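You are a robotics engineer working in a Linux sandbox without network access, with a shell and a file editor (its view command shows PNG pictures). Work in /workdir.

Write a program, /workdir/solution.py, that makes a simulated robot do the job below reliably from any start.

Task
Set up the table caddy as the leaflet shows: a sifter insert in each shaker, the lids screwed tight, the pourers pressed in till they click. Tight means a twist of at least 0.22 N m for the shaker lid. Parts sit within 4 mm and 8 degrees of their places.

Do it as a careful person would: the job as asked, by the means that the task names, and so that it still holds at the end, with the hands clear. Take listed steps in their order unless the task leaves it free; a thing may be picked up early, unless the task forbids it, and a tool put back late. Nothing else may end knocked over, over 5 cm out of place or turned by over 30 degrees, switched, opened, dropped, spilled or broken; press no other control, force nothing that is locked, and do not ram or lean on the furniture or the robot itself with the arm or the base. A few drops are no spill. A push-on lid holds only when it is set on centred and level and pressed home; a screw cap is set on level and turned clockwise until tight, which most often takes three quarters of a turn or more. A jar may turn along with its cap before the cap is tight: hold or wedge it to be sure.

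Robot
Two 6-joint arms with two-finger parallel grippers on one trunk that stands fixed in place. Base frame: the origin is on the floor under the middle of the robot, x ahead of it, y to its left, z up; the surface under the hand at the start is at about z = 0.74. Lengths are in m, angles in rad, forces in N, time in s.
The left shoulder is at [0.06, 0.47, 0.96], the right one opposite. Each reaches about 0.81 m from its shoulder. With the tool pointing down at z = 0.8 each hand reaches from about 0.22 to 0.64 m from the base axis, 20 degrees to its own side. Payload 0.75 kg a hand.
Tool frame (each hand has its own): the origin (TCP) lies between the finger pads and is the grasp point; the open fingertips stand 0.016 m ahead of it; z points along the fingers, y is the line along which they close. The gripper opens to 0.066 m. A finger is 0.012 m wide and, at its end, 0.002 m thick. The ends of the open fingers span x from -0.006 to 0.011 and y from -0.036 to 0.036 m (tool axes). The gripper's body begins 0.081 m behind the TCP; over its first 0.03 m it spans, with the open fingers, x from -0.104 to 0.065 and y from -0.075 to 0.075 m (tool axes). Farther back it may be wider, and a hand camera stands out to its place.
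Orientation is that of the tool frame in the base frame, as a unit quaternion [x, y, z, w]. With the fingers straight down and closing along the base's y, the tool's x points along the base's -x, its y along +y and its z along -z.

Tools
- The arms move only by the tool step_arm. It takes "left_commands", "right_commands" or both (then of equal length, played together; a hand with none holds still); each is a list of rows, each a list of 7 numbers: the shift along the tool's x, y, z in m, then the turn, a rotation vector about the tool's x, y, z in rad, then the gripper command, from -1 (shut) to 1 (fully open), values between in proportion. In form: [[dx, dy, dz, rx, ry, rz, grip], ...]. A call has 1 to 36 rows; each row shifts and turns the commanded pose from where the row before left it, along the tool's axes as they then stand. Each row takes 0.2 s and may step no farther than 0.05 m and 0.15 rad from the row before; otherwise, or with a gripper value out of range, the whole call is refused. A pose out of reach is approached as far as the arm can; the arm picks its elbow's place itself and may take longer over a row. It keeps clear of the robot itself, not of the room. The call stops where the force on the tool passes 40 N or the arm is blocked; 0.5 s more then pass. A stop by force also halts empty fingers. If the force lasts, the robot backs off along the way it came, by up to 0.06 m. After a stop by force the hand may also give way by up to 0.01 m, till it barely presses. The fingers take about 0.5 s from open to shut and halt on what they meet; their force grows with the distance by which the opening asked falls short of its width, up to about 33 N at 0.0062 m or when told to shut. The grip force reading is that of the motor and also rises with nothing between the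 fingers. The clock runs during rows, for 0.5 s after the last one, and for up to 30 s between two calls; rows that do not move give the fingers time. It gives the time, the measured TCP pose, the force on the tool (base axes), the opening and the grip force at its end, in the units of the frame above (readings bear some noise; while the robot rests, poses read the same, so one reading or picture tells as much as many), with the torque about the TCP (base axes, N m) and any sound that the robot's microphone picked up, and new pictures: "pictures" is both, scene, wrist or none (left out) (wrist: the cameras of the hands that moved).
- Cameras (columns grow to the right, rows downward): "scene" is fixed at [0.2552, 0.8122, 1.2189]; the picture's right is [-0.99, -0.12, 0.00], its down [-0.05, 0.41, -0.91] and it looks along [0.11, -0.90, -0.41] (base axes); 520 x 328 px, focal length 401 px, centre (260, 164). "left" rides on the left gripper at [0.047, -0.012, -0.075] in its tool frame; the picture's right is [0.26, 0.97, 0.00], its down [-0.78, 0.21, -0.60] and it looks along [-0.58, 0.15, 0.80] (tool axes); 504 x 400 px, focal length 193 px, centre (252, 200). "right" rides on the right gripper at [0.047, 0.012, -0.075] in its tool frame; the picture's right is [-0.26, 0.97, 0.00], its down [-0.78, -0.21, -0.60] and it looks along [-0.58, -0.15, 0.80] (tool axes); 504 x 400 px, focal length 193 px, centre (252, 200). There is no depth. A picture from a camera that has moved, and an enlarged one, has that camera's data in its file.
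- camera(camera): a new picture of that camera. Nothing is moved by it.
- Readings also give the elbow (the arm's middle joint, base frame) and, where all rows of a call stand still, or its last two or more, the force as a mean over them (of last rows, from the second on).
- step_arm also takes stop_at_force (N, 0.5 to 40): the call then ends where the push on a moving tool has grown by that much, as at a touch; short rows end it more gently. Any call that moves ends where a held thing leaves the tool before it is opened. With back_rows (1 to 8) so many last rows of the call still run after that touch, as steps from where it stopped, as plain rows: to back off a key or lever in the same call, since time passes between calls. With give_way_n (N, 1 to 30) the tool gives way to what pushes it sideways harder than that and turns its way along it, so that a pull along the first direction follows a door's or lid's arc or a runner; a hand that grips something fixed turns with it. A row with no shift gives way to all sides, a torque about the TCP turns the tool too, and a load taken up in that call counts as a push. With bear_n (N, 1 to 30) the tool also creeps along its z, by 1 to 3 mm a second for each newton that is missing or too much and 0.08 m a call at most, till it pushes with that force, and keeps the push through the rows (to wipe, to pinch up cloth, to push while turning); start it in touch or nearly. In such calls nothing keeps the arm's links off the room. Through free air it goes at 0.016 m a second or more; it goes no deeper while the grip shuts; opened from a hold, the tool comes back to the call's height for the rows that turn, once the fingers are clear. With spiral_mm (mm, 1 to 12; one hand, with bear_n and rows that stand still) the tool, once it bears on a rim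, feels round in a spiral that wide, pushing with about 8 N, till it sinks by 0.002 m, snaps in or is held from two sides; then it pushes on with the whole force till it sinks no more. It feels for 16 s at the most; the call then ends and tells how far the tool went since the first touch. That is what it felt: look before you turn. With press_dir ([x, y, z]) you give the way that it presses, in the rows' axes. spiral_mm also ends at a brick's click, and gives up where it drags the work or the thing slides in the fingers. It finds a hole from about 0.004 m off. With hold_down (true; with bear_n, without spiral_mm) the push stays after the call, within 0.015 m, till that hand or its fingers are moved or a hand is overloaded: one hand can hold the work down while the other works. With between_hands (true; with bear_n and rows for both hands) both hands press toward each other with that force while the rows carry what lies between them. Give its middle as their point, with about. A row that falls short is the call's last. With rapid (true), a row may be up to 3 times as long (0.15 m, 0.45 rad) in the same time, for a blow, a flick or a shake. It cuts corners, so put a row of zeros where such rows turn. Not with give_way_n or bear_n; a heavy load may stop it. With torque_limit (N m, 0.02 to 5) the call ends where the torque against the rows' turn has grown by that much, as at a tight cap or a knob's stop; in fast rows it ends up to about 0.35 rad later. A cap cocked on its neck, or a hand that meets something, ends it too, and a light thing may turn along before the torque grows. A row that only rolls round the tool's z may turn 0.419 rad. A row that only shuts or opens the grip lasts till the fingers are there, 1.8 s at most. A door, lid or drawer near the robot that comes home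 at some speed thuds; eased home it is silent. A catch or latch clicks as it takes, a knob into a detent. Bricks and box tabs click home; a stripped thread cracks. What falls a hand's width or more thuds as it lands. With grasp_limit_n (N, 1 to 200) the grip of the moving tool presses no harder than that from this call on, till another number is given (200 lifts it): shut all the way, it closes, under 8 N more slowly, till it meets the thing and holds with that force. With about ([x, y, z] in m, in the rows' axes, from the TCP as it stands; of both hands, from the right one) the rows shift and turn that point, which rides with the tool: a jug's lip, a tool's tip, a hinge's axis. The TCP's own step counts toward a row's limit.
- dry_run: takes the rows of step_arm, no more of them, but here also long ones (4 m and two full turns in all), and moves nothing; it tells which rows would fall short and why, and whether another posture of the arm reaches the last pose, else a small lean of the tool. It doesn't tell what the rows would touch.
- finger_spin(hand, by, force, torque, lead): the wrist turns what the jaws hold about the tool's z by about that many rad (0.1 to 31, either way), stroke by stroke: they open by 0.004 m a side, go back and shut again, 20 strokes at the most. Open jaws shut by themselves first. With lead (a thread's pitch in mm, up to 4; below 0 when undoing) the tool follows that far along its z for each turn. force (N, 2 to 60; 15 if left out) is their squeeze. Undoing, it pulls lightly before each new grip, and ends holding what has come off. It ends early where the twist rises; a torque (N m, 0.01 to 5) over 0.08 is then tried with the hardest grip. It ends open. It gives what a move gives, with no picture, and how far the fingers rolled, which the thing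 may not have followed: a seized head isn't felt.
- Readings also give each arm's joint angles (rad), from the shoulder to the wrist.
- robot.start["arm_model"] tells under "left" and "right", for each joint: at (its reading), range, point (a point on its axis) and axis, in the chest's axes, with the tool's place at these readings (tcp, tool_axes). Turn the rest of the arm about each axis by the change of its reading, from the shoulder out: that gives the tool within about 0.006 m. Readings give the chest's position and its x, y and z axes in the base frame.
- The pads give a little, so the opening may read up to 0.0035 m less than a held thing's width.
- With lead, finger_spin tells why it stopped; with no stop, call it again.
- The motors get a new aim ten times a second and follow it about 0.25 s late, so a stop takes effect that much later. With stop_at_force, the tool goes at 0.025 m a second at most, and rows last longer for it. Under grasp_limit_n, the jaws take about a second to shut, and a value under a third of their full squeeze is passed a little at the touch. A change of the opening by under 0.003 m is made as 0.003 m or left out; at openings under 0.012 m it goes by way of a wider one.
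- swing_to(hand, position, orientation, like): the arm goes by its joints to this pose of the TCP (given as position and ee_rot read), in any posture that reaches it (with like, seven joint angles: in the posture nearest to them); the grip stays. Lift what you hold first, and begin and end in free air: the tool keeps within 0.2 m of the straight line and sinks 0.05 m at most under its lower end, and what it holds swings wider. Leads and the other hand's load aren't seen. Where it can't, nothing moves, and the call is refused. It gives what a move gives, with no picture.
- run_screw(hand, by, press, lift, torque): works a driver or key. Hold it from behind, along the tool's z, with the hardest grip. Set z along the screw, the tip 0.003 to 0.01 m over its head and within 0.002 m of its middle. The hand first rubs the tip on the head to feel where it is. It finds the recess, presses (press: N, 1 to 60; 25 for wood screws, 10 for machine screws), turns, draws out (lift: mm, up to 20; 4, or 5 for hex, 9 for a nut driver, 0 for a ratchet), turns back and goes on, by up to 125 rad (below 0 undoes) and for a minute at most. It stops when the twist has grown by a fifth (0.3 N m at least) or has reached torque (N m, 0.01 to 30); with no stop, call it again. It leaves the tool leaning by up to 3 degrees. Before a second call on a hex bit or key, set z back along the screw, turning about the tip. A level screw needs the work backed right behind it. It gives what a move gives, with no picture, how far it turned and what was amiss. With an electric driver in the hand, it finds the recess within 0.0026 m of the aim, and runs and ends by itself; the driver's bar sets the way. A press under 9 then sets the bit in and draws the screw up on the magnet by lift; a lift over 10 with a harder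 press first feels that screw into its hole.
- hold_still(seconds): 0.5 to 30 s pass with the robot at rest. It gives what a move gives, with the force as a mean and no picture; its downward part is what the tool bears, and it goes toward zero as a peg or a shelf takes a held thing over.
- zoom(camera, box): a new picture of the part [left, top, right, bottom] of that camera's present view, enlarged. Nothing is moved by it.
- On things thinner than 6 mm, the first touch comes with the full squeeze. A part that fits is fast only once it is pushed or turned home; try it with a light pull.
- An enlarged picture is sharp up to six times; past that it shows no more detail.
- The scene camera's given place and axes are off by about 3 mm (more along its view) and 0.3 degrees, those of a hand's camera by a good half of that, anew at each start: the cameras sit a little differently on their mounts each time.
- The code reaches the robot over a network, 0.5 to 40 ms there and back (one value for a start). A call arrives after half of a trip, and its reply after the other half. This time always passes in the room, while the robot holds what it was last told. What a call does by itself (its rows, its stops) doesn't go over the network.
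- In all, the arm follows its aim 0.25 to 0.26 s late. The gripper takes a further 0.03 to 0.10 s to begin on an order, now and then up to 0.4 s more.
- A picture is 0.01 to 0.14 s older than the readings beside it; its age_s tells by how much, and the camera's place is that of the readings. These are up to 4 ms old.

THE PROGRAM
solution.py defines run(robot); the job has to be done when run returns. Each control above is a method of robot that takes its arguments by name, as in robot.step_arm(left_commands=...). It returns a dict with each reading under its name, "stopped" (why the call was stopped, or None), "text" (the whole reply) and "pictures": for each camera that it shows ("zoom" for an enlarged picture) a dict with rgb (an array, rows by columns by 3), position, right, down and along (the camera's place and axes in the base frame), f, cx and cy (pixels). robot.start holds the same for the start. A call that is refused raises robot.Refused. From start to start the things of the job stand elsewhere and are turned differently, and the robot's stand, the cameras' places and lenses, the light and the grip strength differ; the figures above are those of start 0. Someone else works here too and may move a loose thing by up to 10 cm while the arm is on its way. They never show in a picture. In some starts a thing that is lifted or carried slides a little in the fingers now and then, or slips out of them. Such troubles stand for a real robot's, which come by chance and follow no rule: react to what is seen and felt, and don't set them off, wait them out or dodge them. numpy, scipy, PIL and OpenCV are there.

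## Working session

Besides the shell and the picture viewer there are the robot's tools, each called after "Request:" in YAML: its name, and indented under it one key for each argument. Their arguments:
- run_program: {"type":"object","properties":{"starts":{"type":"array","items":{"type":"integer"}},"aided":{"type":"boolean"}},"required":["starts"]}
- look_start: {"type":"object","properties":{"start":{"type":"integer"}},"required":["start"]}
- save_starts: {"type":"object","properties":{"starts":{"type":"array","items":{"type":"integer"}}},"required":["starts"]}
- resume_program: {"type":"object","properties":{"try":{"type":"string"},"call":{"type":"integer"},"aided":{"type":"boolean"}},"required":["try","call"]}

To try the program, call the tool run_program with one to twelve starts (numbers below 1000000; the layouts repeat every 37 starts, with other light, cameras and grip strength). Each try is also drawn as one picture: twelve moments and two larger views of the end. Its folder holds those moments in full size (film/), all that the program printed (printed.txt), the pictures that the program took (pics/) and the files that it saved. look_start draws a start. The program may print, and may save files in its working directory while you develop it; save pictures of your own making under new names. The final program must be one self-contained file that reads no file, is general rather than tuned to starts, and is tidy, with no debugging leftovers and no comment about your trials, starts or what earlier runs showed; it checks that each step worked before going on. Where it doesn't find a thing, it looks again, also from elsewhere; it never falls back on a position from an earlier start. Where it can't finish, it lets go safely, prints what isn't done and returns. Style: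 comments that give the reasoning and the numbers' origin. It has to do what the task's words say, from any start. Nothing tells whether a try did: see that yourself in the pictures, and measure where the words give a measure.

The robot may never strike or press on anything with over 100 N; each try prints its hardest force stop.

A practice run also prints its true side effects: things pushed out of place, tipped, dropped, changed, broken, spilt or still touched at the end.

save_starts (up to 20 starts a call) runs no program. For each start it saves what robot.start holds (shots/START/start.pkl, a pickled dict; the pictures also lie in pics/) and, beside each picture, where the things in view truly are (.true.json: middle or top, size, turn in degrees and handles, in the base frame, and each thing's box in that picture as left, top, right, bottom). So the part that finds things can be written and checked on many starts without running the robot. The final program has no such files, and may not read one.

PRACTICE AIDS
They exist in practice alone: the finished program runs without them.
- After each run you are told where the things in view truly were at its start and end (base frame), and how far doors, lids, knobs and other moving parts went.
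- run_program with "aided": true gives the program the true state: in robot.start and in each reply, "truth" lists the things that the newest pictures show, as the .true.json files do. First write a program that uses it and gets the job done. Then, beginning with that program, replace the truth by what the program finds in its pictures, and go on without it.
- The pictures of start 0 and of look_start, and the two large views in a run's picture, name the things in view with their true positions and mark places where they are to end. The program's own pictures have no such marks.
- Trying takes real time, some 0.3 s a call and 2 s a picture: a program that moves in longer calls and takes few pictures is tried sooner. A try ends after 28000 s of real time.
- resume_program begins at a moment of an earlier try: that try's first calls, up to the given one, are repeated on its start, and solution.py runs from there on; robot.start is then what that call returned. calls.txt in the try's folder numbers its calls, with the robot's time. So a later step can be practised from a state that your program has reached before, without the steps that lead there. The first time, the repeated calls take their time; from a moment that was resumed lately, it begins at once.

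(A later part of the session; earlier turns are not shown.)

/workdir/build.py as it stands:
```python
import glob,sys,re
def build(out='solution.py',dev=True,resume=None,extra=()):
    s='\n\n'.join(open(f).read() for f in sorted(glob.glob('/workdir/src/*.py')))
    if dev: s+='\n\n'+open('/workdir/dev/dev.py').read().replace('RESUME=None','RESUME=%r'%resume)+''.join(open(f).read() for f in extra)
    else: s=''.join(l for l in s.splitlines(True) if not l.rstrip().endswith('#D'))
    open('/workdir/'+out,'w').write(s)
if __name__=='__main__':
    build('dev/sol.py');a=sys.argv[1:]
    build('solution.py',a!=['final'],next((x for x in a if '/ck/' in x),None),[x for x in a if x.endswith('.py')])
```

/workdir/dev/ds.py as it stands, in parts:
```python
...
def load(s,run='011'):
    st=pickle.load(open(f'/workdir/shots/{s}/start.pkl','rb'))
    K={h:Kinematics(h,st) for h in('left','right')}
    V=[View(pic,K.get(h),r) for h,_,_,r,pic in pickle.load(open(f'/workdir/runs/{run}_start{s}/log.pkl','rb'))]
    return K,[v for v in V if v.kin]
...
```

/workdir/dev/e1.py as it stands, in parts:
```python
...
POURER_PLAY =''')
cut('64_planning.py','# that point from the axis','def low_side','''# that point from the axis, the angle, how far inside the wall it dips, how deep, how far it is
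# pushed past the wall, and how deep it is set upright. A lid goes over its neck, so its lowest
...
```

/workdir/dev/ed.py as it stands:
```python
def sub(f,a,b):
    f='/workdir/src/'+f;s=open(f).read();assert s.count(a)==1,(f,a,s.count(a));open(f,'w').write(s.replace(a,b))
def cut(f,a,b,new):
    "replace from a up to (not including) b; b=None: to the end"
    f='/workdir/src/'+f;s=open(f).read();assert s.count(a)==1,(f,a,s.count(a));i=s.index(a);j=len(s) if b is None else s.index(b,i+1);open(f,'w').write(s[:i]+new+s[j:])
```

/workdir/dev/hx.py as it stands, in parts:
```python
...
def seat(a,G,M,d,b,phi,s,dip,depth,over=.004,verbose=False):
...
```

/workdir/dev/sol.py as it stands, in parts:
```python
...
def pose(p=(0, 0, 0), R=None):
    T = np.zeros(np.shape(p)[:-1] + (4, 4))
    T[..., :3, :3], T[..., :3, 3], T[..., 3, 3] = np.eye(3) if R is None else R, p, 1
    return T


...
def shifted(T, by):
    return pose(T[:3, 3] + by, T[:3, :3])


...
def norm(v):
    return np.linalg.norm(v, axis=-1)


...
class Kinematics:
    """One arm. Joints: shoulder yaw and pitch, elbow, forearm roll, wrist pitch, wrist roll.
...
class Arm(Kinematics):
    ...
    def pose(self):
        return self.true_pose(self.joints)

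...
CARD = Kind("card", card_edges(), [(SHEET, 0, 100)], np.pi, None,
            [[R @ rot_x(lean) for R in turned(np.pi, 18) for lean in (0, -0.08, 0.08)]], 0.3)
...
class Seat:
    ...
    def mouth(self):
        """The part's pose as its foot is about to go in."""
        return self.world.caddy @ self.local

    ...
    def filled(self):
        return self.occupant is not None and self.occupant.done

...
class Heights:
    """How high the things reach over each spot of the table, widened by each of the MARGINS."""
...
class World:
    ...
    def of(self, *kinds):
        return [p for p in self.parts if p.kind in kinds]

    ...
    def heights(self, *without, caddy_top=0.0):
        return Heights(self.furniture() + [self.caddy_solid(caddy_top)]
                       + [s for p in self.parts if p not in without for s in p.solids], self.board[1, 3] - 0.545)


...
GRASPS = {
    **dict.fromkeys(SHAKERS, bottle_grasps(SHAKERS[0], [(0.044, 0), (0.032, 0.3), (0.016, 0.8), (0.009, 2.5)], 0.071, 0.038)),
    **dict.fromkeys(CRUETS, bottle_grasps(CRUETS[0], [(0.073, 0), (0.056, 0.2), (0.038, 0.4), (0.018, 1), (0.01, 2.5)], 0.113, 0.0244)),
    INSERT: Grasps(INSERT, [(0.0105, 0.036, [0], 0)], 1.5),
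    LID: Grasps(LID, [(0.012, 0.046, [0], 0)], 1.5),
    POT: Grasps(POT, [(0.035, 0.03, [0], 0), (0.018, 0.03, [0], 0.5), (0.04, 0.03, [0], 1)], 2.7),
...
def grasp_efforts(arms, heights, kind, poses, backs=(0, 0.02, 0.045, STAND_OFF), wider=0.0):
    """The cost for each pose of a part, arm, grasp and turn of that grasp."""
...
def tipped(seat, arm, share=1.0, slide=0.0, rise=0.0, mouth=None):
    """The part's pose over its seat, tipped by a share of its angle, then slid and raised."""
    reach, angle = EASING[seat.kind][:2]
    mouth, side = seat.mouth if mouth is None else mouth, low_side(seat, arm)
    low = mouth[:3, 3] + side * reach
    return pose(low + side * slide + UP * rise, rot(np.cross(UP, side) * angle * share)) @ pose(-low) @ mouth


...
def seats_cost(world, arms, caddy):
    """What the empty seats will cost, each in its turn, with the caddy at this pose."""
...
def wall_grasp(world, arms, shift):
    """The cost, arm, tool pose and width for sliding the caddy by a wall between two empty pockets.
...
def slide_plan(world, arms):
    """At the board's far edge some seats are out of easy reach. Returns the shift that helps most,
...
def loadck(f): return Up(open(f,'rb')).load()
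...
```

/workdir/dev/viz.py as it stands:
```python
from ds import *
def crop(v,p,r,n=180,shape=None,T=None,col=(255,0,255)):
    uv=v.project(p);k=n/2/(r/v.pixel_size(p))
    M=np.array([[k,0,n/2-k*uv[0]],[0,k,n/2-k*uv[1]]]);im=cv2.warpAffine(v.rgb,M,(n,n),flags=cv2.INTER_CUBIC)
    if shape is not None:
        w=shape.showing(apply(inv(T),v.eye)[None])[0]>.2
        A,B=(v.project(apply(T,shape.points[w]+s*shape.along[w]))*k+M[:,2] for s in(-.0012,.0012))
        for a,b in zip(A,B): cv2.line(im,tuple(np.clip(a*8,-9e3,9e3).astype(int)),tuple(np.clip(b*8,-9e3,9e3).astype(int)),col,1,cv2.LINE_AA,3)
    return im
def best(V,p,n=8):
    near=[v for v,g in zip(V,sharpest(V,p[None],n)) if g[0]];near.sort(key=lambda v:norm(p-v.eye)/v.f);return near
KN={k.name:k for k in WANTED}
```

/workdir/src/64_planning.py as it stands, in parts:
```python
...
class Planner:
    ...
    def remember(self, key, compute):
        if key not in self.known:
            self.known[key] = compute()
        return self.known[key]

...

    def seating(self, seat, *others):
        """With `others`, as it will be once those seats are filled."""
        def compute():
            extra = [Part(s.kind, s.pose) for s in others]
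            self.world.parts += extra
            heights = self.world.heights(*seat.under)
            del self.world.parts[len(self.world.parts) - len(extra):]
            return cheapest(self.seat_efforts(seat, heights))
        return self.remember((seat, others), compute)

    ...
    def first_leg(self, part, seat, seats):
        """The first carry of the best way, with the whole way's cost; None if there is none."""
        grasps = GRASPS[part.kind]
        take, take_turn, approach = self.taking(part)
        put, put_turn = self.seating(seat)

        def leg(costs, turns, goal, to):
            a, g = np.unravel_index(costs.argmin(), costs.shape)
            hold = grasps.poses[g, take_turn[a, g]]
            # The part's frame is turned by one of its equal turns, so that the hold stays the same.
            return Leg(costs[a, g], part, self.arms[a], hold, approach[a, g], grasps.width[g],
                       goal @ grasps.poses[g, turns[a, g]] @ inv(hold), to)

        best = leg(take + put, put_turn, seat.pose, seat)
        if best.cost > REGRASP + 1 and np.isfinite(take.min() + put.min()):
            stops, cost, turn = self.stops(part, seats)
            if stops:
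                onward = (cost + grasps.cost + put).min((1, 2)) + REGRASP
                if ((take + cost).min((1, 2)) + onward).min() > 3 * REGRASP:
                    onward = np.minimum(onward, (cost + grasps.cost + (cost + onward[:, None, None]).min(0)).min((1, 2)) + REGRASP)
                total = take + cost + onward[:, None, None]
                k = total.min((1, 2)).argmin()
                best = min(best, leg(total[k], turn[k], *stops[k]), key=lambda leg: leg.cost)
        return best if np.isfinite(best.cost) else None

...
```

```bash
cd /workdir/dev && export OMP_NUM_THREADS=1 OPENBLAS_NUM_THREADS=1 && (C=9 python3 tplan.py $(seq 111 128) > o1 2>&1 &) ; C=9 timeout 560 python3 tplan.py $(seq 129 146) > o2 2>&1; sleep 15; cat o1 o2 | cut -c1-260
```

```text
111 c 0.48 -0.07 0 19s chl:R10(w45,z56,l-1.8)>_
112 c 0.35 -0.02 -5 4s
113 c 0.46 0.03 85 13s sat:L10(w45,z44,l2.1)>_
114 c 0.53 -0.02 0 29s SLIDEc[-38.   0.] oll:R16(w45,z38,l-1.6)~>_ oll:R12(w45,z73,l0.8)~> vir:R21(w45,z18,l2.2)~>_ vir:R11(w45,z73,l1.5)~>
115 c 0.48 -0.02 0 14s chl:R11(w45,z18,l2.1)>_
116 c 0.47 -0.12 0 8s
117 c 0.50 -0.03 -179 16s che:L10(w56,z32,l1.9)>_
118 c 0.50 -0.01 91 21s sat:L17(w45,z16,l2.4)>_ 
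   STUCK card [0.457 0.022 0.811] take [0. 0.] [0. 0.] put [0.602 0.055 0.762] [inf inf] [ 0. inf] 
      no leaflet [0.0 inf] [0.739 -0.019 0.741] chl:R13(w45,z38,l-1.6)~>_
119 c 0.48 -0.08 102 34s sat:L10(w45,z44,l2.1)>_ tos:R12(w30,z35,l-1.6)>_ chl:R11(w56,z38,l2.1)>_
120 c 0.48 -0.07 0 25s sat:L12(w45,z32,l1.9)>_ chl:R11(w45,z73,l1.9)~>_
121 c 0.53 -0.07 0 9s
122 c 0.42 -0.07 -70 7s tos:R9(w30,z35,l-1.5)>_
123 c 0.49 -0.06 85 16s SLIDEc[-26.  27.] tos:R15(w30,z35,l0.5)>c tos:L9(w30,z40,l1.1) cad:R12(w2,z75,l0.1)>c
124 c 0.53 -0.04 0 7s
125 c 0.48 -0.12 0 17s
126 c 0.47 -0.02 0 12s oll:R20(w45,z10,l1.9)>_
127 c 0.50 -0.04 -170 17s chl:R11(w45,z18,l2.1)>_
128 c 0.48 -0.04 -178 8s
129 c 0.47 -0.12 0 11s
130 c 0.48 -0.01 0 6s
131 c 0.44 -0.05 90 21s vir:R13(w45,z18,l2.1)~>_
132 c 0.47 -0.01 0 12s
133 c 0.47 -0.04 179 18s
134 c 0.52 -0.02 0 13s
135 c 0.53 -0.02 0 19s oll:R14(w45,z72,l2.4)>_ oll:R9(w45,z56,l0.9)~> vir:R14(w45,z38,l2.2)>_
136 c 0.45 -0.03 -91 17s che:L11(w56,z44,l1.8)>_ vir:R10(w45,z38,l2.1)>_
137 c 0.48 -0.02 0 16s
138 c 0.54 -0.07 0 21s tos:R14(w30,z35,l1.9)>_ tos:L9(w30,z35,l-0.8)> oll:R11(w56,z56,l2.2)>_
139 c 0.53 -0.12 0 25s tos:R10(w30,z35,l2.1)>_ chl:R13(w45,z18,l2.1)>_
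140 c 0.44 -0.03 -70 11s vir:R10(w45,z38,l2.1)>_
141 c 0.48 -0.08 0 8s
142 c 0.48 -0.12 0 18s che:L10(w45,z16,l2.2)>_ oll:R9(w45,z56,l1.9)>_
143 c 0.47 -0.02 0 6s
144 c 0.53 -0.02 0 14s SLIDEc[-38.   0.]
145 c 0.48 -0.02 0 22s chl:R10(w45,z56,l1.9)>_
146 c 0.48 -0.02 0 14s tos:R12(w30,z35,l-1.6)>_ vir:R10(w45,z56,l1.9)~>_
```

```bash
cd /workdir/dev && export OMP_NUM_THREADS=1 OPENBLAS_NUM_THREADS=1 && cat > t57.py <<'EOF'
from viz import *
import sol
st=pickle.load(open('/workdir/shots/0/start.pkl','rb'));arms=[Kinematics(h,st) for h in('left','right')]
W=loadck('w_039_start118.pkl');print(seats_cost(W,arms,W.caddy).round(1))
for seats in W.steps[:4]:
    for q in seats:
        p=next(p for p in W.of(q.kind) if not p.done);p.pose=q.pose;p.seat=q;p.done=True
q=W.steps[4][0];H=W.heights();G=GRASPS[CARD];E=Heights([],-9)
for h in (E,H):
    c=grasp_efforts(arms,h,CARD,q.pose[None])[0];print(c[0].T.round(1))
    T=tipped(q,arms[0],rise=-.008);print(grasp_efforts(arms[:1],h,CARD,T[None],backs=(0,))[0,0].T.round(1))
print([round(np.arctan2(-g[0][2,0],-g[0][2,2]),2) for g in G.poses])
print(slide_plan(W,arms),seats_cost(W,arms,W.caddy).round(1))
for s in (-.025,-.038): print(seats_cost(W,arms,shifted(W.caddy,[s,0,0])).round(1),wall_grasp(W,arms,np.array([s,0,0]))[0])
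EOF
python3 t57.py; grep -n "LEG card" -A3 ../runs/039_start118/log.txt | head
```

```text
[0.  0.  0.2 2.  0.  0.  0.2 0.9 0.  0.  0.2 0.6 2.7 2.4 0.  0.1 1.8 0.  0.1 0.3]
[[inf inf inf inf inf inf inf inf inf inf inf inf inf 0.5 0.  0.  0.  inf inf inf inf inf inf inf inf inf inf inf inf inf 0.6 0.  0.  0. ]
 [0.  0.  0.  0.5 inf inf inf inf inf inf inf inf inf inf inf inf inf 0.  0.  0.  0.6 inf inf inf inf inf inf inf inf inf inf inf inf inf]]
[[inf inf inf inf inf inf inf inf inf inf 1.8 0.3 0.  0.  0.  0.  0.  inf inf inf inf inf inf inf inf inf inf 1.7 0.2 0.  0.  0.  0.  0. ]
 [0.  0.  0.  0.  0.  0.3 1.8 inf inf inf inf inf inf inf inf inf inf 0.  0.  0.  0.  0.  0.2 1.7 inf inf inf inf inf inf inf inf inf inf]]
[[inf inf inf inf inf inf inf inf inf inf inf inf inf 0.5 0.  1.5 1.5 inf inf inf inf inf inf inf inf inf inf inf inf inf 0.6 0.  0.  1.5]
 [inf 1.5 0.  0.5 inf inf inf inf inf inf inf inf inf inf inf inf inf 1.5 0.  0.  0.6 inf inf inf inf inf inf inf inf inf inf inf inf inf]]
[[inf inf inf inf inf inf inf inf inf inf 1.8 0.3 0.  0.  0.  0.5 1.5 inf inf inf inf inf inf inf inf inf inf 1.7 0.2 0.  0.  0.  0.  1.5]
 [inf inf 0.  0.  0.  0.3 1.8 inf inf inf inf inf inf inf inf inf inf inf 0.  0.  0.  0.  0.2 1.7 inf inf inf inf inf inf inf inf inf inf]]
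[np.float64(-1.2), np.float64(-1.05), np.float64(-0.9), np.float64(-0.75), np.float64(-0.6), np.float64(-0.45), np.float64(-0.3), np.float64(-0.15), np.float64(-0.0), np.float64(0.15), np.float64(0.3), np.float64(0.45), np.float64(0.6), np.float64(0.75), np.float64(0.9), np.float64(1.05), np.float64(1.2), np.float64(-1.2), np.float64(-1.05), np.float64(-0.9), np.float64(-0.75), np.float64(-0.6), np.float64(-0.45), np.float64(-0.3), np.float64(-0.15), np.float64(-0.0), np.float64(0.15), np.float64(0.3), np.float64(0.45), np.float64(0.6), np.float64(0.75), np.float64(0.9), np.float64(1.05), np.float64(1.2)]
None [2.4 0.  0.1 1.8 0.  0.1 0.3]
[0.8 0.  0.  1.2 0.  0.  0.2] 1.7093500370264672
[0.5 0.1 0.  0.6 0.  0.  0.2] 1.7093500370492587
```

```bash
cd /workdir/dev && export OMP_NUM_THREADS=1 OPENBLAS_NUM_THREADS=1 && cat > e.py <<'EOF'
from ed import *
sub('64_planning.py','''    def seating(self, seat, *others):
        """With `others`, as it will be once those seats are filled."""''','''    def seating(self, seat, *others, gone=None):
        """As it will be once the seats `others` are filled, and the part `gone` is in the hand."""''')
sub('64_planning.py','''            heights = self.world.heights(*seat.under)
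            del self''','''            heights = self.world.heights(gone, *seat.under)
            del self''')
sub('64_planning.py','self.remember((seat, others), compute)','self.remember((seat, others, gone), compute)')
sub('64_planning.py','put, put_turn = self.seating(seat)\n','put, put_turn = self.seating(seat, gone=part if norm(part.middle - seat.mouth[:3, 3]) < 0.2 else None)\n')
EOF
python3 e.py && cd .. && python3 build.py && cd dev && C=7 python3 tplan.py 118 123 131 113; cd ..
```

```text
118 c 0.50 -0.01 91 18s sat:L17(w45,z16,l2.4)>_ sat:L7(w45,z44,l0.9)> chl:R13(w45,z38,l-1.6)~>_ chl:R7(w45,z73,l-0.6)~
123 c 0.49 -0.06 85 15s SLIDEc[-26.  27.] tos:R15(w30,z35,l0.5)>c tos:L9(w30,z40,l1.1) cad:R12(w2,z75,l0.1)>c cad:L8(w2,z75,l0.9)
131 c 0.44 -0.05 90 20s tos:R8(w30,z35,l2.1)>_ vir:R13(w45,z18,l2.1)~>_
113 c 0.46 0.03 85 11s sat:L10(w45,z44,l2.1)>_
```

Request:
run_program:
  starts: [147,148,149,150,151,152,153,154,155,156,157,158]

```text
start 147: the program ran to its end; ended at 1573 s after 1232 calls; force stops 0; side effects: none; picture: runs/043_start147/film.png
truly, at the start (base frame, m): wooden caddy block middle [0.475, -0.02, 0.768], turned -90.0 degrees; chilli flakes shaker middle [0.404, 0.294, 0.793], turned -88.0 degrees; sifter insert middle [0.465, 0.307, 0.76], turned -90.0 degrees; oregano shaker middle [0.527, 0.227, 0.793], turned 155.0 degrees; sifter insert middle [0.465, 0.171, 0.76], turned -90.0 degrees; hard cheese shaker middle [0.545, 0.375, 0.793], turned -90.0 degrees; sifter insert middle [0.614, 0.325, 0.754], turned 100.0 degrees; salt shaker middle [0.295, 0.232, 0.793], turned 99.0 degrees; sifter insert middle [0.614, 0.395, 0.754], turned 138.0 degrees; olive oil cruet middle [0.371, -0.56, 0.762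], turned -144.0 degrees; chilli oil cruet middle [0.706, -0.5, 0.762], turned 114.0 degrees; vinegar cruet middle [0.597, -0.387, 0.815], turned 178.0 degrees; toothpick pot middle [0.333, -0.376, 0.785], turned -90.0 degrees; table card middle [0.453, -0.35, 0.808], turned -90.0 degrees; shaker lid middle [0.292, 0.045, 0.764], turned 97.0 degrees; shaker lid middle [0.384, 0.218, 0.764], turned -132.0 degrees
truly, at the end (base frame, m): wooden caddy block middle [0.473, -0.018, 0.768], turned -91.0 degrees; chilli flakes shaker middle [0.432, 0.087, 0.801], turned 87.0 degrees; oregano shaker middle [0.431, 0.017, 0.801], turned -3.0 degrees; hard cheese shaker middle [0.43, -0.053, 0.801], turned 87.0 degrees; salt shaker middle [0.43, -0.122, 0.801], turned 178.0 degrees; olive oil cruet middle [0.504, 0.087, 0.823], turned 179.0 degrees; chilli oil cruet middle [0.503, 0.016, 0.823], turned 179.0 degrees; vinegar cruet middle [0.502, -0.054, 0.823], turned 179.0 degrees; toothpick pot middle [0.491, -0.124, 0.793], turned -91.0 degrees; table card middle [0.535, -0.125, 0.812], turned -91.0 degrees; shaker lid middle [0.432, 0.087, 0.839], turned -172.0 degrees; shaker lid middle [0.43, -0.053, 0.839], turned 108.0 degrees; shaker lid middle [0.431, 0.017, 0.839], turned 65.0 degrees; shaker lid middle [0.43, -0.122, 0.839], turned -53.0 degrees; pourer middle [0.504, 0.087, 0.9], turned -87.0 degrees; pourer middle [0.503, 0.016, 0.9], turned -96.0 degrees
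The caddy is set up.
t 1573 cpu 52 2 troubles

start 148: the program ran to its end; ended at 1487 s after 1155 calls; force stops 0; side effects: none; picture: runs/043_start148/film.png
truly, at the start (base frame, m): wooden caddy block middle [0.475, -0.07, 0.768], turned -90.0 degrees; chilli flakes shaker middle [0.545, 0.257, 0.793], turned -90.0 degrees; sifter insert middle [0.465, 0.257, 0.76], turned -90.0 degrees; oregano shaker middle [0.545, 0.121, 0.793], turned -90.0 degrees; sifter insert middle [0.481, 0.107, 0.76], turned 2.0 degrees; hard cheese shaker middle [0.369, 0.124, 0.793], turned -110.0 degrees; sifter insert middle [0.309, 0.238, 0.76], turned 98.0 degrees; salt shaker middle [0.469, 0.314, 0.793], turned 168.0 degrees; sifter insert middle [0.604, 0.26, 0.76], turned 99.0 degrees; olive oil cruet middle [0.603, -0.369, 0.815], turned 180.0 degrees; chilli oil cruet middle [0.559, -0.596, 0.762], turned -91.0 degrees; vinegar cruet middle [0.553, -0.289, 0.815], turned 76.0 degrees; toothpick pot middle [0.508, -0.273, 0.787], turned -31.0 degrees; table card middle [0.453, -0.4, 0.808], turned -90.0 degrees; shaker lid middle [0.296, 0.118, 0.764], turned -103.0 degrees; shaker lid middle [0.276, -0.026, 0.76], turned 131.0 degrees
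truly, at the end (base frame, m): wooden caddy block middle [0.475, -0.07, 0.768], turned -90.0 degrees; chilli flakes shaker middle [0.433, 0.035, 0.801], turned 178.0 degrees; oregano shaker middle [0.433, -0.035, 0.801], turned 178.0 degrees; hard cheese shaker middle [0.433, -0.105, 0.801], turned -92.0 degrees; salt shaker middle [0.433, -0.175, 0.801], turned 179.0 degrees; sifter insert middle [0.433, -0.175, 0.839], turned 87.0 degrees; olive oil cruet middle [0.504, 0.034, 0.823], turned -180.0 degrees; chilli oil cruet middle [0.505, -0.034, 0.823], turned -180.0 degrees; vinegar cruet middle [0.506, -0.105, 0.823], turned 0.0 degrees; toothpick pot middle [0.494, -0.174, 0.793], turned 125.0 degrees; shaker lid middle [0.433, 0.035, 0.839], turned -25.0 degrees; shaker lid middle [0.433, -0.175, 0.839], turned -125.0 degrees; shaker lid middle [0.433, -0.035, 0.839], turned -165.0 degrees; shaker lid middle [0.433, -0.105, 0.839], turned -4.0 degrees; pourer middle [0.504, 0.034, 0.9], turned -92.0 degrees; pourer middle [0.506, -0.105, 0.9], turned -90.0 degrees
The caddy is set up.
t 1487 cpu 58 2 troubles

start 149: the program ran to its end; ended at 1436 s after 1053 calls; force stops 0; side effects: none; picture: runs/043_start149/film.png
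truly, at the start (base frame, m): wooden caddy block middle [0.349, -0.021, 0.768], turned -96.0 degrees; chilli flakes shaker middle [0.453, 0.246, 0.793], turned 81.0 degrees; sifter insert middle [0.447, 0.312, 0.76], turned 169.0 degrees; oregano shaker middle [0.545, 0.171, 0.793], turned -90.0 degrees; sifter insert middle [0.465, 0.171, 0.76], turned -90.0 degrees; hard cheese shaker middle [0.545, 0.375, 0.793], turned -90.0 degrees; sifter insert middle [0.465, 0.375, 0.76], turned -90.0 degrees; salt shaker middle [0.522, 0.235, 0.793], turned 172.0 degrees; sifter insert middle [0.315, 0.309, 0.76], turned -60.0 degrees; olive oil cruet middle [0.558, -0.347, 0.815], turned 13.0 degrees; chilli oil cruet middle [0.31, -0.253, 0.815], turned 15.0 degrees; vinegar cruet middle [0.404, -0.443, 0.815], turned 134.0 degrees; toothpick pot middle [0.427, -0.272, 0.789], turned -145.0 degrees; table card middle [0.453, -0.35, 0.808], turned -90.0 degrees; shaker lid middle [0.309, 0.431, 0.759], turned -138.0 degrees; shaker lid middle [0.385, 0.171, 0.764], turned -90.0 degrees
truly, at the end (base frame, m): wooden caddy block middle [0.349, -0.022, 0.768], turned -96.0 degrees; chilli flakes shaker middle [0.318, 0.087, 0.801], turned -97.0 degrees; oregano shaker middle [0.31, 0.018, 0.801], turned 173.0 degrees; hard cheese shaker middle [0.304, -0.052, 0.801], turned 83.0 degrees; salt shaker middle [0.296, -0.122, 0.801], turned 172.0 degrees; olive oil cruet middle [0.39, 0.08, 0.823], turned -6.0 degrees; chilli oil cruet middle [0.382, 0.01, 0.823], turned -5.0 degrees; vinegar cruet middle [0.375, -0.06, 0.823], turned 175.0 degrees; toothpick pot middle [0.357, -0.128, 0.793], turned 29.0 degrees; table card middle [0.399, -0.133, 0.812], turned -96.0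 degrees; shaker lid middle [0.296, -0.122, 0.839], turned -41.0 degrees; shaker lid middle [0.31, 0.018, 0.839], turned -158.0 degrees; shaker lid middle [0.304, -0.052, 0.839], turned -61.0 degrees; shaker lid middle [0.318, 0.087, 0.839], turned 71.0 degrees; pourer middle [0.39, 0.08, 0.9], turned -99.0 degrees; pourer middle [0.375, -0.06, 0.9], turned -95.0 degrees
The caddy is set up.
t 1436 cpu 34 3 troubles

start 150: the program ran to its end; ended at 1599 s after 1224 calls; force stops 0; side effects: none; picture: runs/043_start150/film.png
truly, at the start (base frame, m): wooden caddy block middle [0.45, 0.028, 0.768], turned -5.0 degrees; chilli flakes shaker middle [0.545, 0.307, 0.793], turned -90.0 degrees; sifter insert middle [0.465, 0.307, 0.76], turned -90.0 degrees; oregano shaker middle [0.545, 0.171, 0.793], turned -90.0 degrees; sifter insert middle [0.465, 0.171, 0.76], turned -90.0 degrees; hard cheese shaker middle [0.545, 0.375, 0.793], turned -90.0 degrees; sifter insert middle [0.465, 0.375, 0.76], turned -90.0 degrees; salt shaker middle [0.653, 0.261, 0.762], turned 0.0 degrees; sifter insert middle [0.383, 0.235, 0.76], turned -67.0 degrees; olive oil cruet middle [0.562, -0.187, 0.815], turned 129.0 degrees; chilli oil cruet middle [0.46, -0.443, 0.815], turned -169.0 degrees; vinegar cruet middle [0.286, -0.323, 0.815], turned 33.0 degrees; toothpick pot middle [0.324, -0.403, 0.785], turned -41.0 degrees; table card middle [0.453, -0.35, 0.808], turned -90.0 degrees; shaker lid middle [0.332, 0.319, 0.764], turned 7.0 degrees; shaker lid middle [0.385, 0.171, 0.764], turned -90.0 degrees
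truly, at the end (base frame, m): wooden caddy block middle [0.448, 0.03, 0.768], turned -6.0 degrees; chilli flakes shaker middle [0.339, 0.0, 0.801], turned -97.0 degrees; oregano shaker middle [0.408, -0.008, 0.801], turned -99.0 degrees; hard cheese shaker middle [0.477, -0.016, 0.801], turned -6.0 degrees; salt shaker middle [0.547, -0.024, 0.801], turned 172.0 degrees; olive oil cruet middle [0.347, 0.071, 0.823], turned 174.0 degrees; chilli oil cruet middle [0.417, 0.064, 0.823], turned -8.0 degrees; vinegar cruet middle [0.486, 0.055, 0.823], turned -7.0 degrees; toothpick pot middle [0.555, 0.037, 0.793], turned 28.0 degrees; table card middle [0.56, 0.083, 0.812], turned 174.0 degrees; shaker lid middle [0.408, -0.008, 0.839], turned -143.0 degrees; shaker lid middle [0.339, 0.0, 0.839], turned -33.0 degrees; shaker lid middle [0.547, -0.024, 0.839], turned 5.0 degrees; shaker lid middle [0.477, -0.016, 0.839], turned 126.0 degrees; pourer middle [0.347, 0.071, 0.9], turned -8.0 degrees; pourer middle [0.417, 0.064, 0.9], turned -14.0 degrees
The caddy is set up.
t 1599 cpu 46 0 troubles

start 151: the program ran to its end; ended at 2682 s after 2138 calls; force stops 0; side effects: none; picture: runs/043_start151/film.png
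truly, at the start (base frame, m): wooden caddy block middle [0.558, -0.014, 0.768], turned -89.0 degrees; chilli flakes shaker middle [0.622, 0.314, 0.793], turned -89.0 degrees; sifter insert middle [0.542, 0.312, 0.76], turned -89.0 degrees; oregano shaker middle [0.625, 0.178, 0.793], turned -89.0 degrees; sifter insert middle [0.545, 0.176, 0.76], turned -89.0 degrees; hard cheese shaker middle [0.402, 0.206, 0.793], turned -89.0 degrees; sifter insert middle [0.691, 0.26, 0.754], turned -15.0 degrees; salt shaker middle [0.399, 0.312, 0.793], turned -143.0 degrees; sifter insert middle [0.427, 0.149, 0.76], turned 77.0 degrees; olive oil cruet middle [0.469, -0.55, 0.768], turned -179.0 degrees; chilli oil cruet middle [0.376, -0.256, 0.815], turned 162.0 degrees; vinegar cruet middle [0.799, -0.313, 0.762], turned 2.0 degrees; toothpick pot middle [0.662, -0.4, 0.785], turned -126.0 degrees; table card middle [0.541, -0.345, 0.808], turned -89.0 degrees; shaker lid middle [0.383, 0.073, 0.764], turned -166.0 degrees; shaker lid middle [0.481, 0.24, 0.764], turned -48.0 degrees
truly, at the end (base frame, m): wooden caddy block middle [0.522, -0.017, 0.768], turned -92.0 degrees; chilli flakes shaker middle [0.485, 0.089, 0.801], turned 176.0 degrees; oregano shaker middle [0.483, 0.02, 0.801], turned 87.0 degrees; hard cheese shaker middle [0.479, -0.05, 0.801], turned -5.0 degrees; salt shaker middle [0.476, -0.12, 0.801], turned 175.0 degrees; olive oil cruet middle [0.557, 0.087, 0.823], turned -93.0 degrees; chilli oil cruet middle [0.653, 0.018, 0.784], turned 3.0 degrees; vinegar cruet middle [0.551, -0.053, 0.823], turned 178.0 degrees; table card middle [0.584, -0.124, 0.812], turned -92.0 degrees; shaker lid middle [0.485, 0.089, 0.839], turned 85.0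 degrees; shaker lid middle [0.476, -0.12, 0.839], turned -138.0 degrees; shaker lid middle [0.479, -0.05, 0.839], turned 37.0 degrees; shaker lid middle [0.483, 0.02, 0.839], turned 2.0 degrees; pourer middle [0.557, 0.087, 0.9], turned -97.0 degrees; pourer middle [0.551, -0.053, 0.9], turned -93.0 degrees; pourer middle [0.591, -0.542, 0.752], turned 137.0 degrees
Not done: chilli oil, pourer of the chilli oil.
t 2682 cpu 149 19 troubles

start 152: the program ran to its end; ended at 1478 s after 1145 calls; force stops 0; side effects: none; picture: runs/043_start152/film.png
truly, at the start (base frame, m): wooden caddy block middle [0.475, -0.02, 0.768], turned -90.0 degrees; chilli flakes shaker middle [0.545, 0.307, 0.793], turned -90.0 degrees; sifter insert middle [0.487, 0.309, 0.76], turned -3.0 degrees; oregano shaker middle [0.545, 0.171, 0.793], turned -90.0 degrees; sifter insert middle [0.446, 0.203, 0.76], turned 22.0 degrees; hard cheese shaker middle [0.513, 0.389, 0.793], turned -16.0 degrees; sifter insert middle [0.275, 0.289, 0.754], turned 165.0 degrees; salt shaker middle [0.545, 0.239, 0.793], turned -90.0 degrees; sifter insert middle [0.372, 0.353, 0.76], turned 31.0 degrees; olive oil cruet middle [0.537, -0.425, 0.815], turned -24.0 degrees; chilli oil cruet middle [0.697, -0.234, 0.762], turned -76.0 degrees; vinegar cruet middle [0.541, -0.217, 0.815], turned -16.0 degrees; toothpick pot middle [0.417, -0.455, 0.785], turned -107.0 degrees; table card middle [0.453, -0.35, 0.808], turned -90.0 degrees; shaker lid middle [0.313, 0.19, 0.764], turned 150.0 degrees; shaker lid middle [0.385, 0.171, 0.764], turned -90.0 degrees
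truly, at the end (base frame, m): wooden caddy block middle [0.475, -0.019, 0.768], turned -90.0 degrees; chilli flakes shaker middle [0.433, 0.085, 0.801], turned 88.0 degrees; oregano shaker middle [0.433, 0.016, 0.801], turned 179.0 degrees; hard cheese shaker middle [0.433, -0.054, 0.801], turned 178.0 degrees; salt shaker middle [0.432, -0.124, 0.801], turned 177.0 degrees; olive oil cruet middle [0.505, 0.086, 0.823], turned 90.0 degrees; chilli oil cruet middle [0.505, 0.015, 0.823], turned -90.0 degrees; vinegar cruet middle [0.505, -0.054, 0.823], turned -89.0 degrees; toothpick pot middle [0.493, -0.125, 0.793], turned 163.0 degrees; table card middle [0.541, -0.125, 0.812], turned -90.0 degrees; shaker lid middle [0.433, 0.085, 0.839], turned -135.0 degrees; shaker lid middle [0.433, 0.016, 0.839], turned -73.0 degrees; shaker lid middle [0.433, -0.054, 0.839], turned -178.0 degrees; pourer middle [0.505, 0.086, 0.9], turned -87.0 degrees; pourer middle [0.505, 0.015, 0.9], turned -96.0 degrees; pourer middle [0.505, -0.054, 0.9], turned -83.0 degrees
The caddy is set up.
t 1478 cpu 51 3 troubles

start 153: the program ran to its end; ended at 1590 s after 1202 calls; force stops 0; side effects: none; picture: runs/043_start153/film.png
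truly, at the start (base frame, m): wooden caddy block middle [0.475, -0.12, 0.768], turned -90.0 degrees; chilli flakes shaker middle [0.545, 0.207, 0.793], turned -90.0 degrees; sifter insert middle [0.397, 0.196, 0.76], turned -77.0 degrees; oregano shaker middle [0.533, 0.068, 0.793], turned 95.0 degrees; sifter insert middle [0.465, 0.071, 0.76], turned -90.0 degrees; hard cheese shaker middle [0.545, 0.275, 0.793], turned -90.0 degrees; sifter insert middle [0.363, 0.272, 0.76], turned 127.0 degrees; salt shaker middle [0.57, 0.141, 0.793], turned 177.0 degrees; sifter insert middle [0.465, 0.139, 0.76], turned -90.0 degrees; olive oil cruet middle [0.298, -0.383, 0.815], turned -46.0 degrees; chilli oil cruet middle [0.589, -0.546, 0.815], turned 162.0 degrees; vinegar cruet middle [0.288, -0.504, 0.815], turned 82.0 degrees; toothpick pot middle [0.321, -0.304, 0.785], turned -113.0 degrees; table card middle [0.453, -0.45, 0.808], turned -90.0 degrees; shaker lid middle [0.32, 0.023, 0.764], turned -127.0 degrees; shaker lid middle [0.277, -0.063, 0.761], turned 166.0 degrees
truly, at the end (base frame, m): wooden caddy block middle [0.475, -0.12, 0.768], turned -90.0 degrees; chilli flakes shaker middle [0.433, -0.015, 0.801], turned -92.0 degrees; sifter insert middle [0.433, -0.156, 0.839], turned 165.0 degrees; oregano shaker middle [0.433, -0.085, 0.801], turned -2.0 degrees; sifter insert middle [0.434, -0.226, 0.839], turned -26.0 degrees; hard cheese shaker middle [0.433, -0.156, 0.801], turned 178.0 degrees; salt shaker middle [0.433, -0.225, 0.801], turned -92.0 degrees; olive oil cruet middle [0.505, -0.015, 0.823], turned -178.0 degrees; chilli oil cruet middle [0.505, -0.086, 0.823], turned 180.0 degrees; vinegar cruet middle [0.505, -0.155, 0.823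], turned -90.0 degrees; toothpick pot middle [0.495, -0.226, 0.793], turned 142.0 degrees; table card middle [0.54, -0.224, 0.812], turned -90.0 degrees; shaker lid middle [0.433, -0.015, 0.839], turned -92.0 degrees; shaker lid middle [0.433, -0.156, 0.839], turned 50.0 degrees; shaker lid middle [0.433, -0.085, 0.839], turned 137.0 degrees; shaker lid middle [0.433, -0.225, 0.839], turned 84.0 degrees
The caddy is set up.
t 1590 cpu 40 1 troubles

start 154: the program ran to its end; ended at 1420 s after 1120 calls; force stops 0; side effects: none; picture: runs/043_start154/film.png
truly, at the start (base frame, m): wooden caddy block middle [0.497, -0.025, 0.768], turned 92.0 degrees; chilli flakes shaker middle [0.545, 0.307, 0.793], turned -90.0 degrees; sifter insert middle [0.465, 0.307, 0.76], turned -90.0 degrees; oregano shaker middle [0.545, 0.171, 0.793], turned -90.0 degrees; sifter insert middle [0.465, 0.171, 0.76], turned -90.0 degrees; hard cheese shaker middle [0.671, 0.304, 0.768], turned 93.0 degrees; sifter insert middle [0.4, 0.378, 0.76], turned 97.0 degrees; salt shaker middle [0.459, 0.234, 0.793], turned -75.0 degrees; sifter insert middle [0.546, 0.382, 0.76], turned 75.0 degrees; olive oil cruet middle [0.297, -0.323, 0.815], turned -170.0 degrees; chilli oil cruet middle [0.421, -0.432, 0.815], turned 89.0 degrees; vinegar cruet middle [0.536, -0.412, 0.815], turned 44.0 degrees; toothpick pot middle [0.525, -0.339, 0.785], turned -59.0 degrees; table card middle [0.453, -0.35, 0.808], turned -90.0 degrees; shaker lid middle [0.328, 0.276, 0.764], turned 159.0 degrees; shaker lid middle [0.308, 0.086, 0.764], turned 76.0 degrees
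truly, at the end (base frame, m): wooden caddy block middle [0.496, -0.025, 0.768], turned 92.0 degrees; chilli flakes shaker middle [0.542, -0.128, 0.801], turned -179.0 degrees; oregano shaker middle [0.539, -0.058, 0.801], turned -90.0 degrees; hard cheese shaker middle [0.537, 0.012, 0.801], turned 90.0 degrees; salt shaker middle [0.534, 0.082, 0.801], turned -90.0 degrees; olive oil cruet middle [0.469, -0.131, 0.823], turned 0.0 degrees; chilli oil cruet middle [0.466, -0.061, 0.823], turned 2.0 degrees; vinegar cruet middle [0.464, 0.01, 0.823], turned 3.0 degrees; toothpick pot middle [0.472, 0.079, 0.793], turned 77.0 degrees; table card middle [0.429, 0.079, 0.812], turned 92.0 degrees; shaker lid middle [0.534, 0.082, 0.839], turned 27.0 degrees; shaker lid middle [0.542, -0.128, 0.839], turned -12.0 degrees; shaker lid middle [0.539, -0.058, 0.839], turned -46.0 degrees; shaker lid middle [0.537, 0.012, 0.839], turned 107.0 degrees; pourer middle [0.466, -0.061, 0.9], turned 85.0 degrees; pourer middle [0.469, -0.131, 0.9], turned 86.0 degrees
The caddy is set up.
t 1420 cpu 46 0 troubles

start 155: the program ran to its end; ended at 2089 s after 1560 calls; force stops 0; side effects: none; picture: runs/043_start155/film.png
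truly, at the start (base frame, m): wooden caddy block middle [0.5, -0.013, 0.767], turned 2.0 degrees; chilli flakes shaker middle [0.63, 0.283, 0.793], turned -170.0 degrees; sifter insert middle [0.565, 0.307, 0.76], turned -90.0 degrees; oregano shaker middle [0.645, 0.171, 0.793], turned -90.0 degrees; sifter insert middle [0.57, 0.155, 0.76], turned 108.0 degrees; hard cheese shaker middle [0.626, 0.395, 0.793], turned 73.0 degrees; sifter insert middle [0.565, 0.375, 0.76], turned -90.0 degrees; salt shaker middle [0.755, 0.261, 0.762], turned -177.0 degrees; sifter insert middle [0.492, 0.266, 0.76], turned -61.0 degrees; olive oil cruet middle [0.491, -0.453, 0.815], turned -120.0 degrees; chilli oil cruet middle [0.695, -0.546, 0.768], turned 179.0 degrees; vinegar cruet middle [0.688, -0.301, 0.815], turned 109.0 degrees; toothpick pot middle [0.491, -0.182, 0.785], turned -159.0 degrees; table card middle [0.553, -0.35, 0.808], turned -90.0 degrees; shaker lid middle [0.492, 0.351, 0.764], turned -91.0 degrees; shaker lid middle [0.392, 0.123, 0.764], turned 172.0 degrees
truly, at the end (base frame, m): wooden caddy block middle [0.498, 0.0, 0.767], turned -6.0 degrees; chilli flakes shaker middle [0.389, -0.03, 0.799], turned 172.0 degrees; oregano shaker middle [0.458, -0.038, 0.8], turned -98.0 degrees; hard cheese shaker middle [0.528, -0.046, 0.8], turned 83.0 degrees; salt shaker middle [0.598, -0.053, 0.801], turned -99.0 degrees; olive oil cruet middle [0.397, 0.041, 0.821], turned 84.0 degrees; chilli oil cruet middle [0.466, 0.034, 0.822], turned -96.0 degrees; vinegar cruet middle [0.535, 0.026, 0.822], turned 84.0 degrees; toothpick pot middle [0.604, 0.008, 0.793], turned -62.0 degrees; table card middle [0.61, 0.05, 0.812], turned -7.0 degrees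; shaker lid middle [0.527, -0.046, 0.838], turned 174.0 degrees; shaker lid middle [0.389, -0.03, 0.837], turned 18.0 degrees; shaker lid middle [0.458, -0.038, 0.838], turned -149.0 degrees; shaker lid middle [0.597, -0.053, 0.839], turned 16.0 degrees; pourer middle [0.396, 0.041, 0.898], turned -6.0 degrees; pourer middle [0.534, 0.026, 0.899], turned -5.0 degrees
The caddy is set up.
t 2089 cpu 81 5 troubles

start 156: the program ran to its end; ended at 1773 s after 1338 calls; force stops 0; side effects: none; picture: runs/043_start156/film.png
truly, at the start (base frame, m): wooden caddy block middle [0.482, -0.083, 0.768], turned 13.0 degrees; chilli flakes shaker middle [0.595, 0.307, 0.793], turned -90.0 degrees; sifter insert middle [0.515, 0.307, 0.76], turned -90.0 degrees; oregano shaker middle [0.595, 0.171, 0.793], turned -90.0 degrees; sifter insert middle [0.451, 0.196, 0.76], turned -166.0 degrees; hard cheese shaker middle [0.445, 0.264, 0.793], turned -55.0 degrees; sifter insert middle [0.515, 0.375, 0.76], turned -90.0 degrees; salt shaker middle [0.725, 0.394, 0.762], turned 3.0 degrees; sifter insert middle [0.538, 0.233, 0.76], turned -152.0 degrees; olive oil cruet middle [0.542, -0.454, 0.815], turned 68.0 degrees; chilli oil cruet middle [0.444, -0.543, 0.768], turned -180.0 degrees; vinegar cruet middle [0.351, -0.304, 0.815], turned -126.0 degrees; toothpick pot middle [0.626, -0.513, 0.755], turned 0.0 degrees; table card middle [0.503, -0.35, 0.808], turned -90.0 degrees; shaker lid middle [0.36, 0.259, 0.764], turned -141.0 degrees; shaker lid middle [0.354, 0.162, 0.764], turned 79.0 degrees
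truly, at the end (base frame, m): wooden caddy block middle [0.481, -0.083, 0.768], turned 12.0 degrees; chilli flakes shaker middle [0.387, -0.145, 0.801], turned -80.0 degrees; oregano shaker middle [0.456, -0.131, 0.801], turned 100.0 degrees; hard cheese shaker middle [0.524, -0.116, 0.801], turned 100.0 degrees; salt shaker middle [0.592, -0.102, 0.801], turned 10.0 degrees; olive oil cruet middle [0.372, -0.075, 0.823], turned -78.0 degrees; chilli oil cruet middle [0.441, -0.06, 0.823], turned 104.0 degrees; vinegar cruet middle [0.509, -0.045, 0.823], turned -168.0 degrees; toothpick pot middle [0.579, -0.04, 0.793], turned -84.0 degrees; table card middle [0.571, 0.002, 0.812], turned 12.0 degrees; shaker lid middle [0.456, -0.131, 0.839], turned 83.0 degrees; shaker lid middle [0.387, -0.145, 0.839], turned 145.0 degrees; shaker lid middle [0.524, -0.116, 0.839], turned 168.0 degrees; shaker lid middle [0.592, -0.102, 0.839], turned -169.0 degrees; pourer middle [0.372, -0.075, 0.9], turned 17.0 degrees; pourer middle [0.509, -0.045, 0.9], turned 2.0 degrees
The caddy is set up.
t 1773 cpu 75 2 troubles

start 157: the program ran to its end; ended at 1528 s after 1182 calls; force stops 0; side effects: none; picture: runs/043_start157/film.png
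truly, at the start (base frame, m): wooden caddy block middle [0.475, -0.07, 0.768], turned -90.0 degrees; chilli flakes shaker middle [0.545, 0.257, 0.793], turned -90.0 degrees; sifter insert middle [0.444, 0.262, 0.76], turned 11.0 degrees; oregano shaker middle [0.533, 0.165, 0.793], turned 60.0 degrees; sifter insert middle [0.465, 0.121, 0.76], turned -90.0 degrees; hard cheese shaker middle [0.484, 0.326, 0.793], turned 159.0 degrees; sifter insert middle [0.614, 0.186, 0.754], turned 13.0 degrees; salt shaker middle [0.667, 0.247, 0.762], turned 72.0 degrees; sifter insert middle [0.316, 0.245, 0.76], turned -117.0 degrees; olive oil cruet middle [0.332, -0.486, 0.815], turned -167.0 degrees; chilli oil cruet middle [0.692, -0.369, 0.762], turned -6.0 degrees; vinegar cruet middle [0.29, -0.174, 0.815], turned -27.0 degrees; toothpick pot middle [0.292, -0.419, 0.785], turned -19.0 degrees; table card middle [0.453, -0.4, 0.808], turned -90.0 degrees; shaker lid middle [0.317, 0.346, 0.764], turned -46.0 degrees; shaker lid middle [0.386, 0.194, 0.764], turned -52.0 degrees
truly, at the end (base frame, m): wooden caddy block middle [0.474, -0.069, 0.768], turned -90.0 degrees; chilli flakes shaker middle [0.433, 0.037, 0.801], turned -93.0 degrees; oregano shaker middle [0.432, -0.033, 0.801], turned -3.0 degrees; hard cheese shaker middle [0.432, -0.103, 0.801], turned -2.0 degrees; sifter insert middle [0.432, -0.173, 0.839], turned 179.0 degrees; salt shaker middle [0.431, -0.173, 0.801], turned 178.0 degrees; sifter insert middle [0.432, -0.103, 0.839], turned -47.0 degrees; olive oil cruet middle [0.505, 0.037, 0.823], turned 0.0 degrees; chilli oil cruet middle [0.504, -0.033, 0.823], turned -180.0 degrees; vinegar cruet middle [0.504, -0.104, 0.823], turned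 180.0 degrees; table card middle [0.539, -0.173, 0.812], turned -90.0 degrees; shaker lid middle [0.431, -0.173, 0.839], turned 45.0 degrees; shaker lid middle [0.433, 0.037, 0.839], turned -155.0 degrees; shaker lid middle [0.432, -0.033, 0.839], turned -10.0 degrees; shaker lid middle [0.432, -0.103, 0.839], turned 110.0 degrees; pourer middle [0.504, -0.033, 0.9], turned -96.0 degrees
The caddy is set up.
t 1528 cpu 63 6 troubles

start 158: the program ran to its end; ended at 1600 s after 1244 calls; force stops 0; side effects: none; picture: runs/043_start158/film.png
truly, at the start (base frame, m): wooden caddy block middle [0.525, -0.07, 0.768], turned -90.0 degrees; chilli flakes shaker middle [0.595, 0.257, 0.793], turned -90.0 degrees; sifter insert middle [0.515, 0.257, 0.76], turned -90.0 degrees; oregano shaker middle [0.595, 0.121, 0.793], turned -90.0 degrees; sifter insert middle [0.488, 0.14, 0.76], turned 53.0 degrees; hard cheese shaker middle [0.595, 0.325, 0.793], turned -90.0 degrees; sifter insert middle [0.505, 0.343, 0.76], turned -65.0 degrees; salt shaker middle [0.615, 0.196, 0.793], turned -90.0 degrees; sifter insert middle [0.356, 0.309, 0.76], turned -65.0 degrees; olive oil cruet middle [0.358, -0.312, 0.815], turned -113.0 degrees; chilli oil cruet middle [0.497, -0.491, 0.815], turned 112.0 degrees; vinegar cruet middle [0.637, -0.355, 0.815], turned -85.0 degrees; toothpick pot middle [0.559, -0.308, 0.785], turned 103.0 degrees; table card middle [0.503, -0.4, 0.808], turned -90.0 degrees; shaker lid middle [0.431, 0.223, 0.764], turned 137.0 degrees; shaker lid middle [0.399, 0.151, 0.764], turned 103.0 degrees
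truly, at the end (base frame, m): wooden caddy block middle [0.525, -0.069, 0.768], turned -90.0 degrees; chilli flakes shaker middle [0.483, 0.036, 0.801], turned -92.0 degrees; oregano shaker middle [0.483, -0.034, 0.801], turned 178.0 degrees; hard cheese shaker middle [0.484, -0.105, 0.801], turned 180.0 degrees; salt shaker middle [0.483, -0.174, 0.801], turned -2.0 degrees; olive oil cruet middle [0.555, 0.036, 0.823], turned -180.0 degrees; chilli oil cruet middle [0.555, -0.034, 0.823], turned -179.0 degrees; vinegar cruet middle [0.555, -0.104, 0.823], turned -90.0 degrees; toothpick pot middle [0.545, -0.174, 0.793], turned 73.0 degrees; table card middle [0.591, -0.173, 0.812], turned 90.0 degrees; shaker lid middle [0.483, -0.174, 0.839], turned 71.0 degrees; shaker lid middle [0.483, 0.036, 0.839], turned 30.0 degrees; shaker lid middle [0.483, -0.034, 0.839], turned -144.0 degrees; shaker lid middle [0.484, -0.105, 0.839], turned -88.0 degrees; pourer middle [0.555, -0.104, 0.9], turned -90.0 degrees; pourer middle [0.555, -0.034, 0.9], turned -89.0 degrees
The caddy is set up.
t 1600 cpu 49 3 troubles
```

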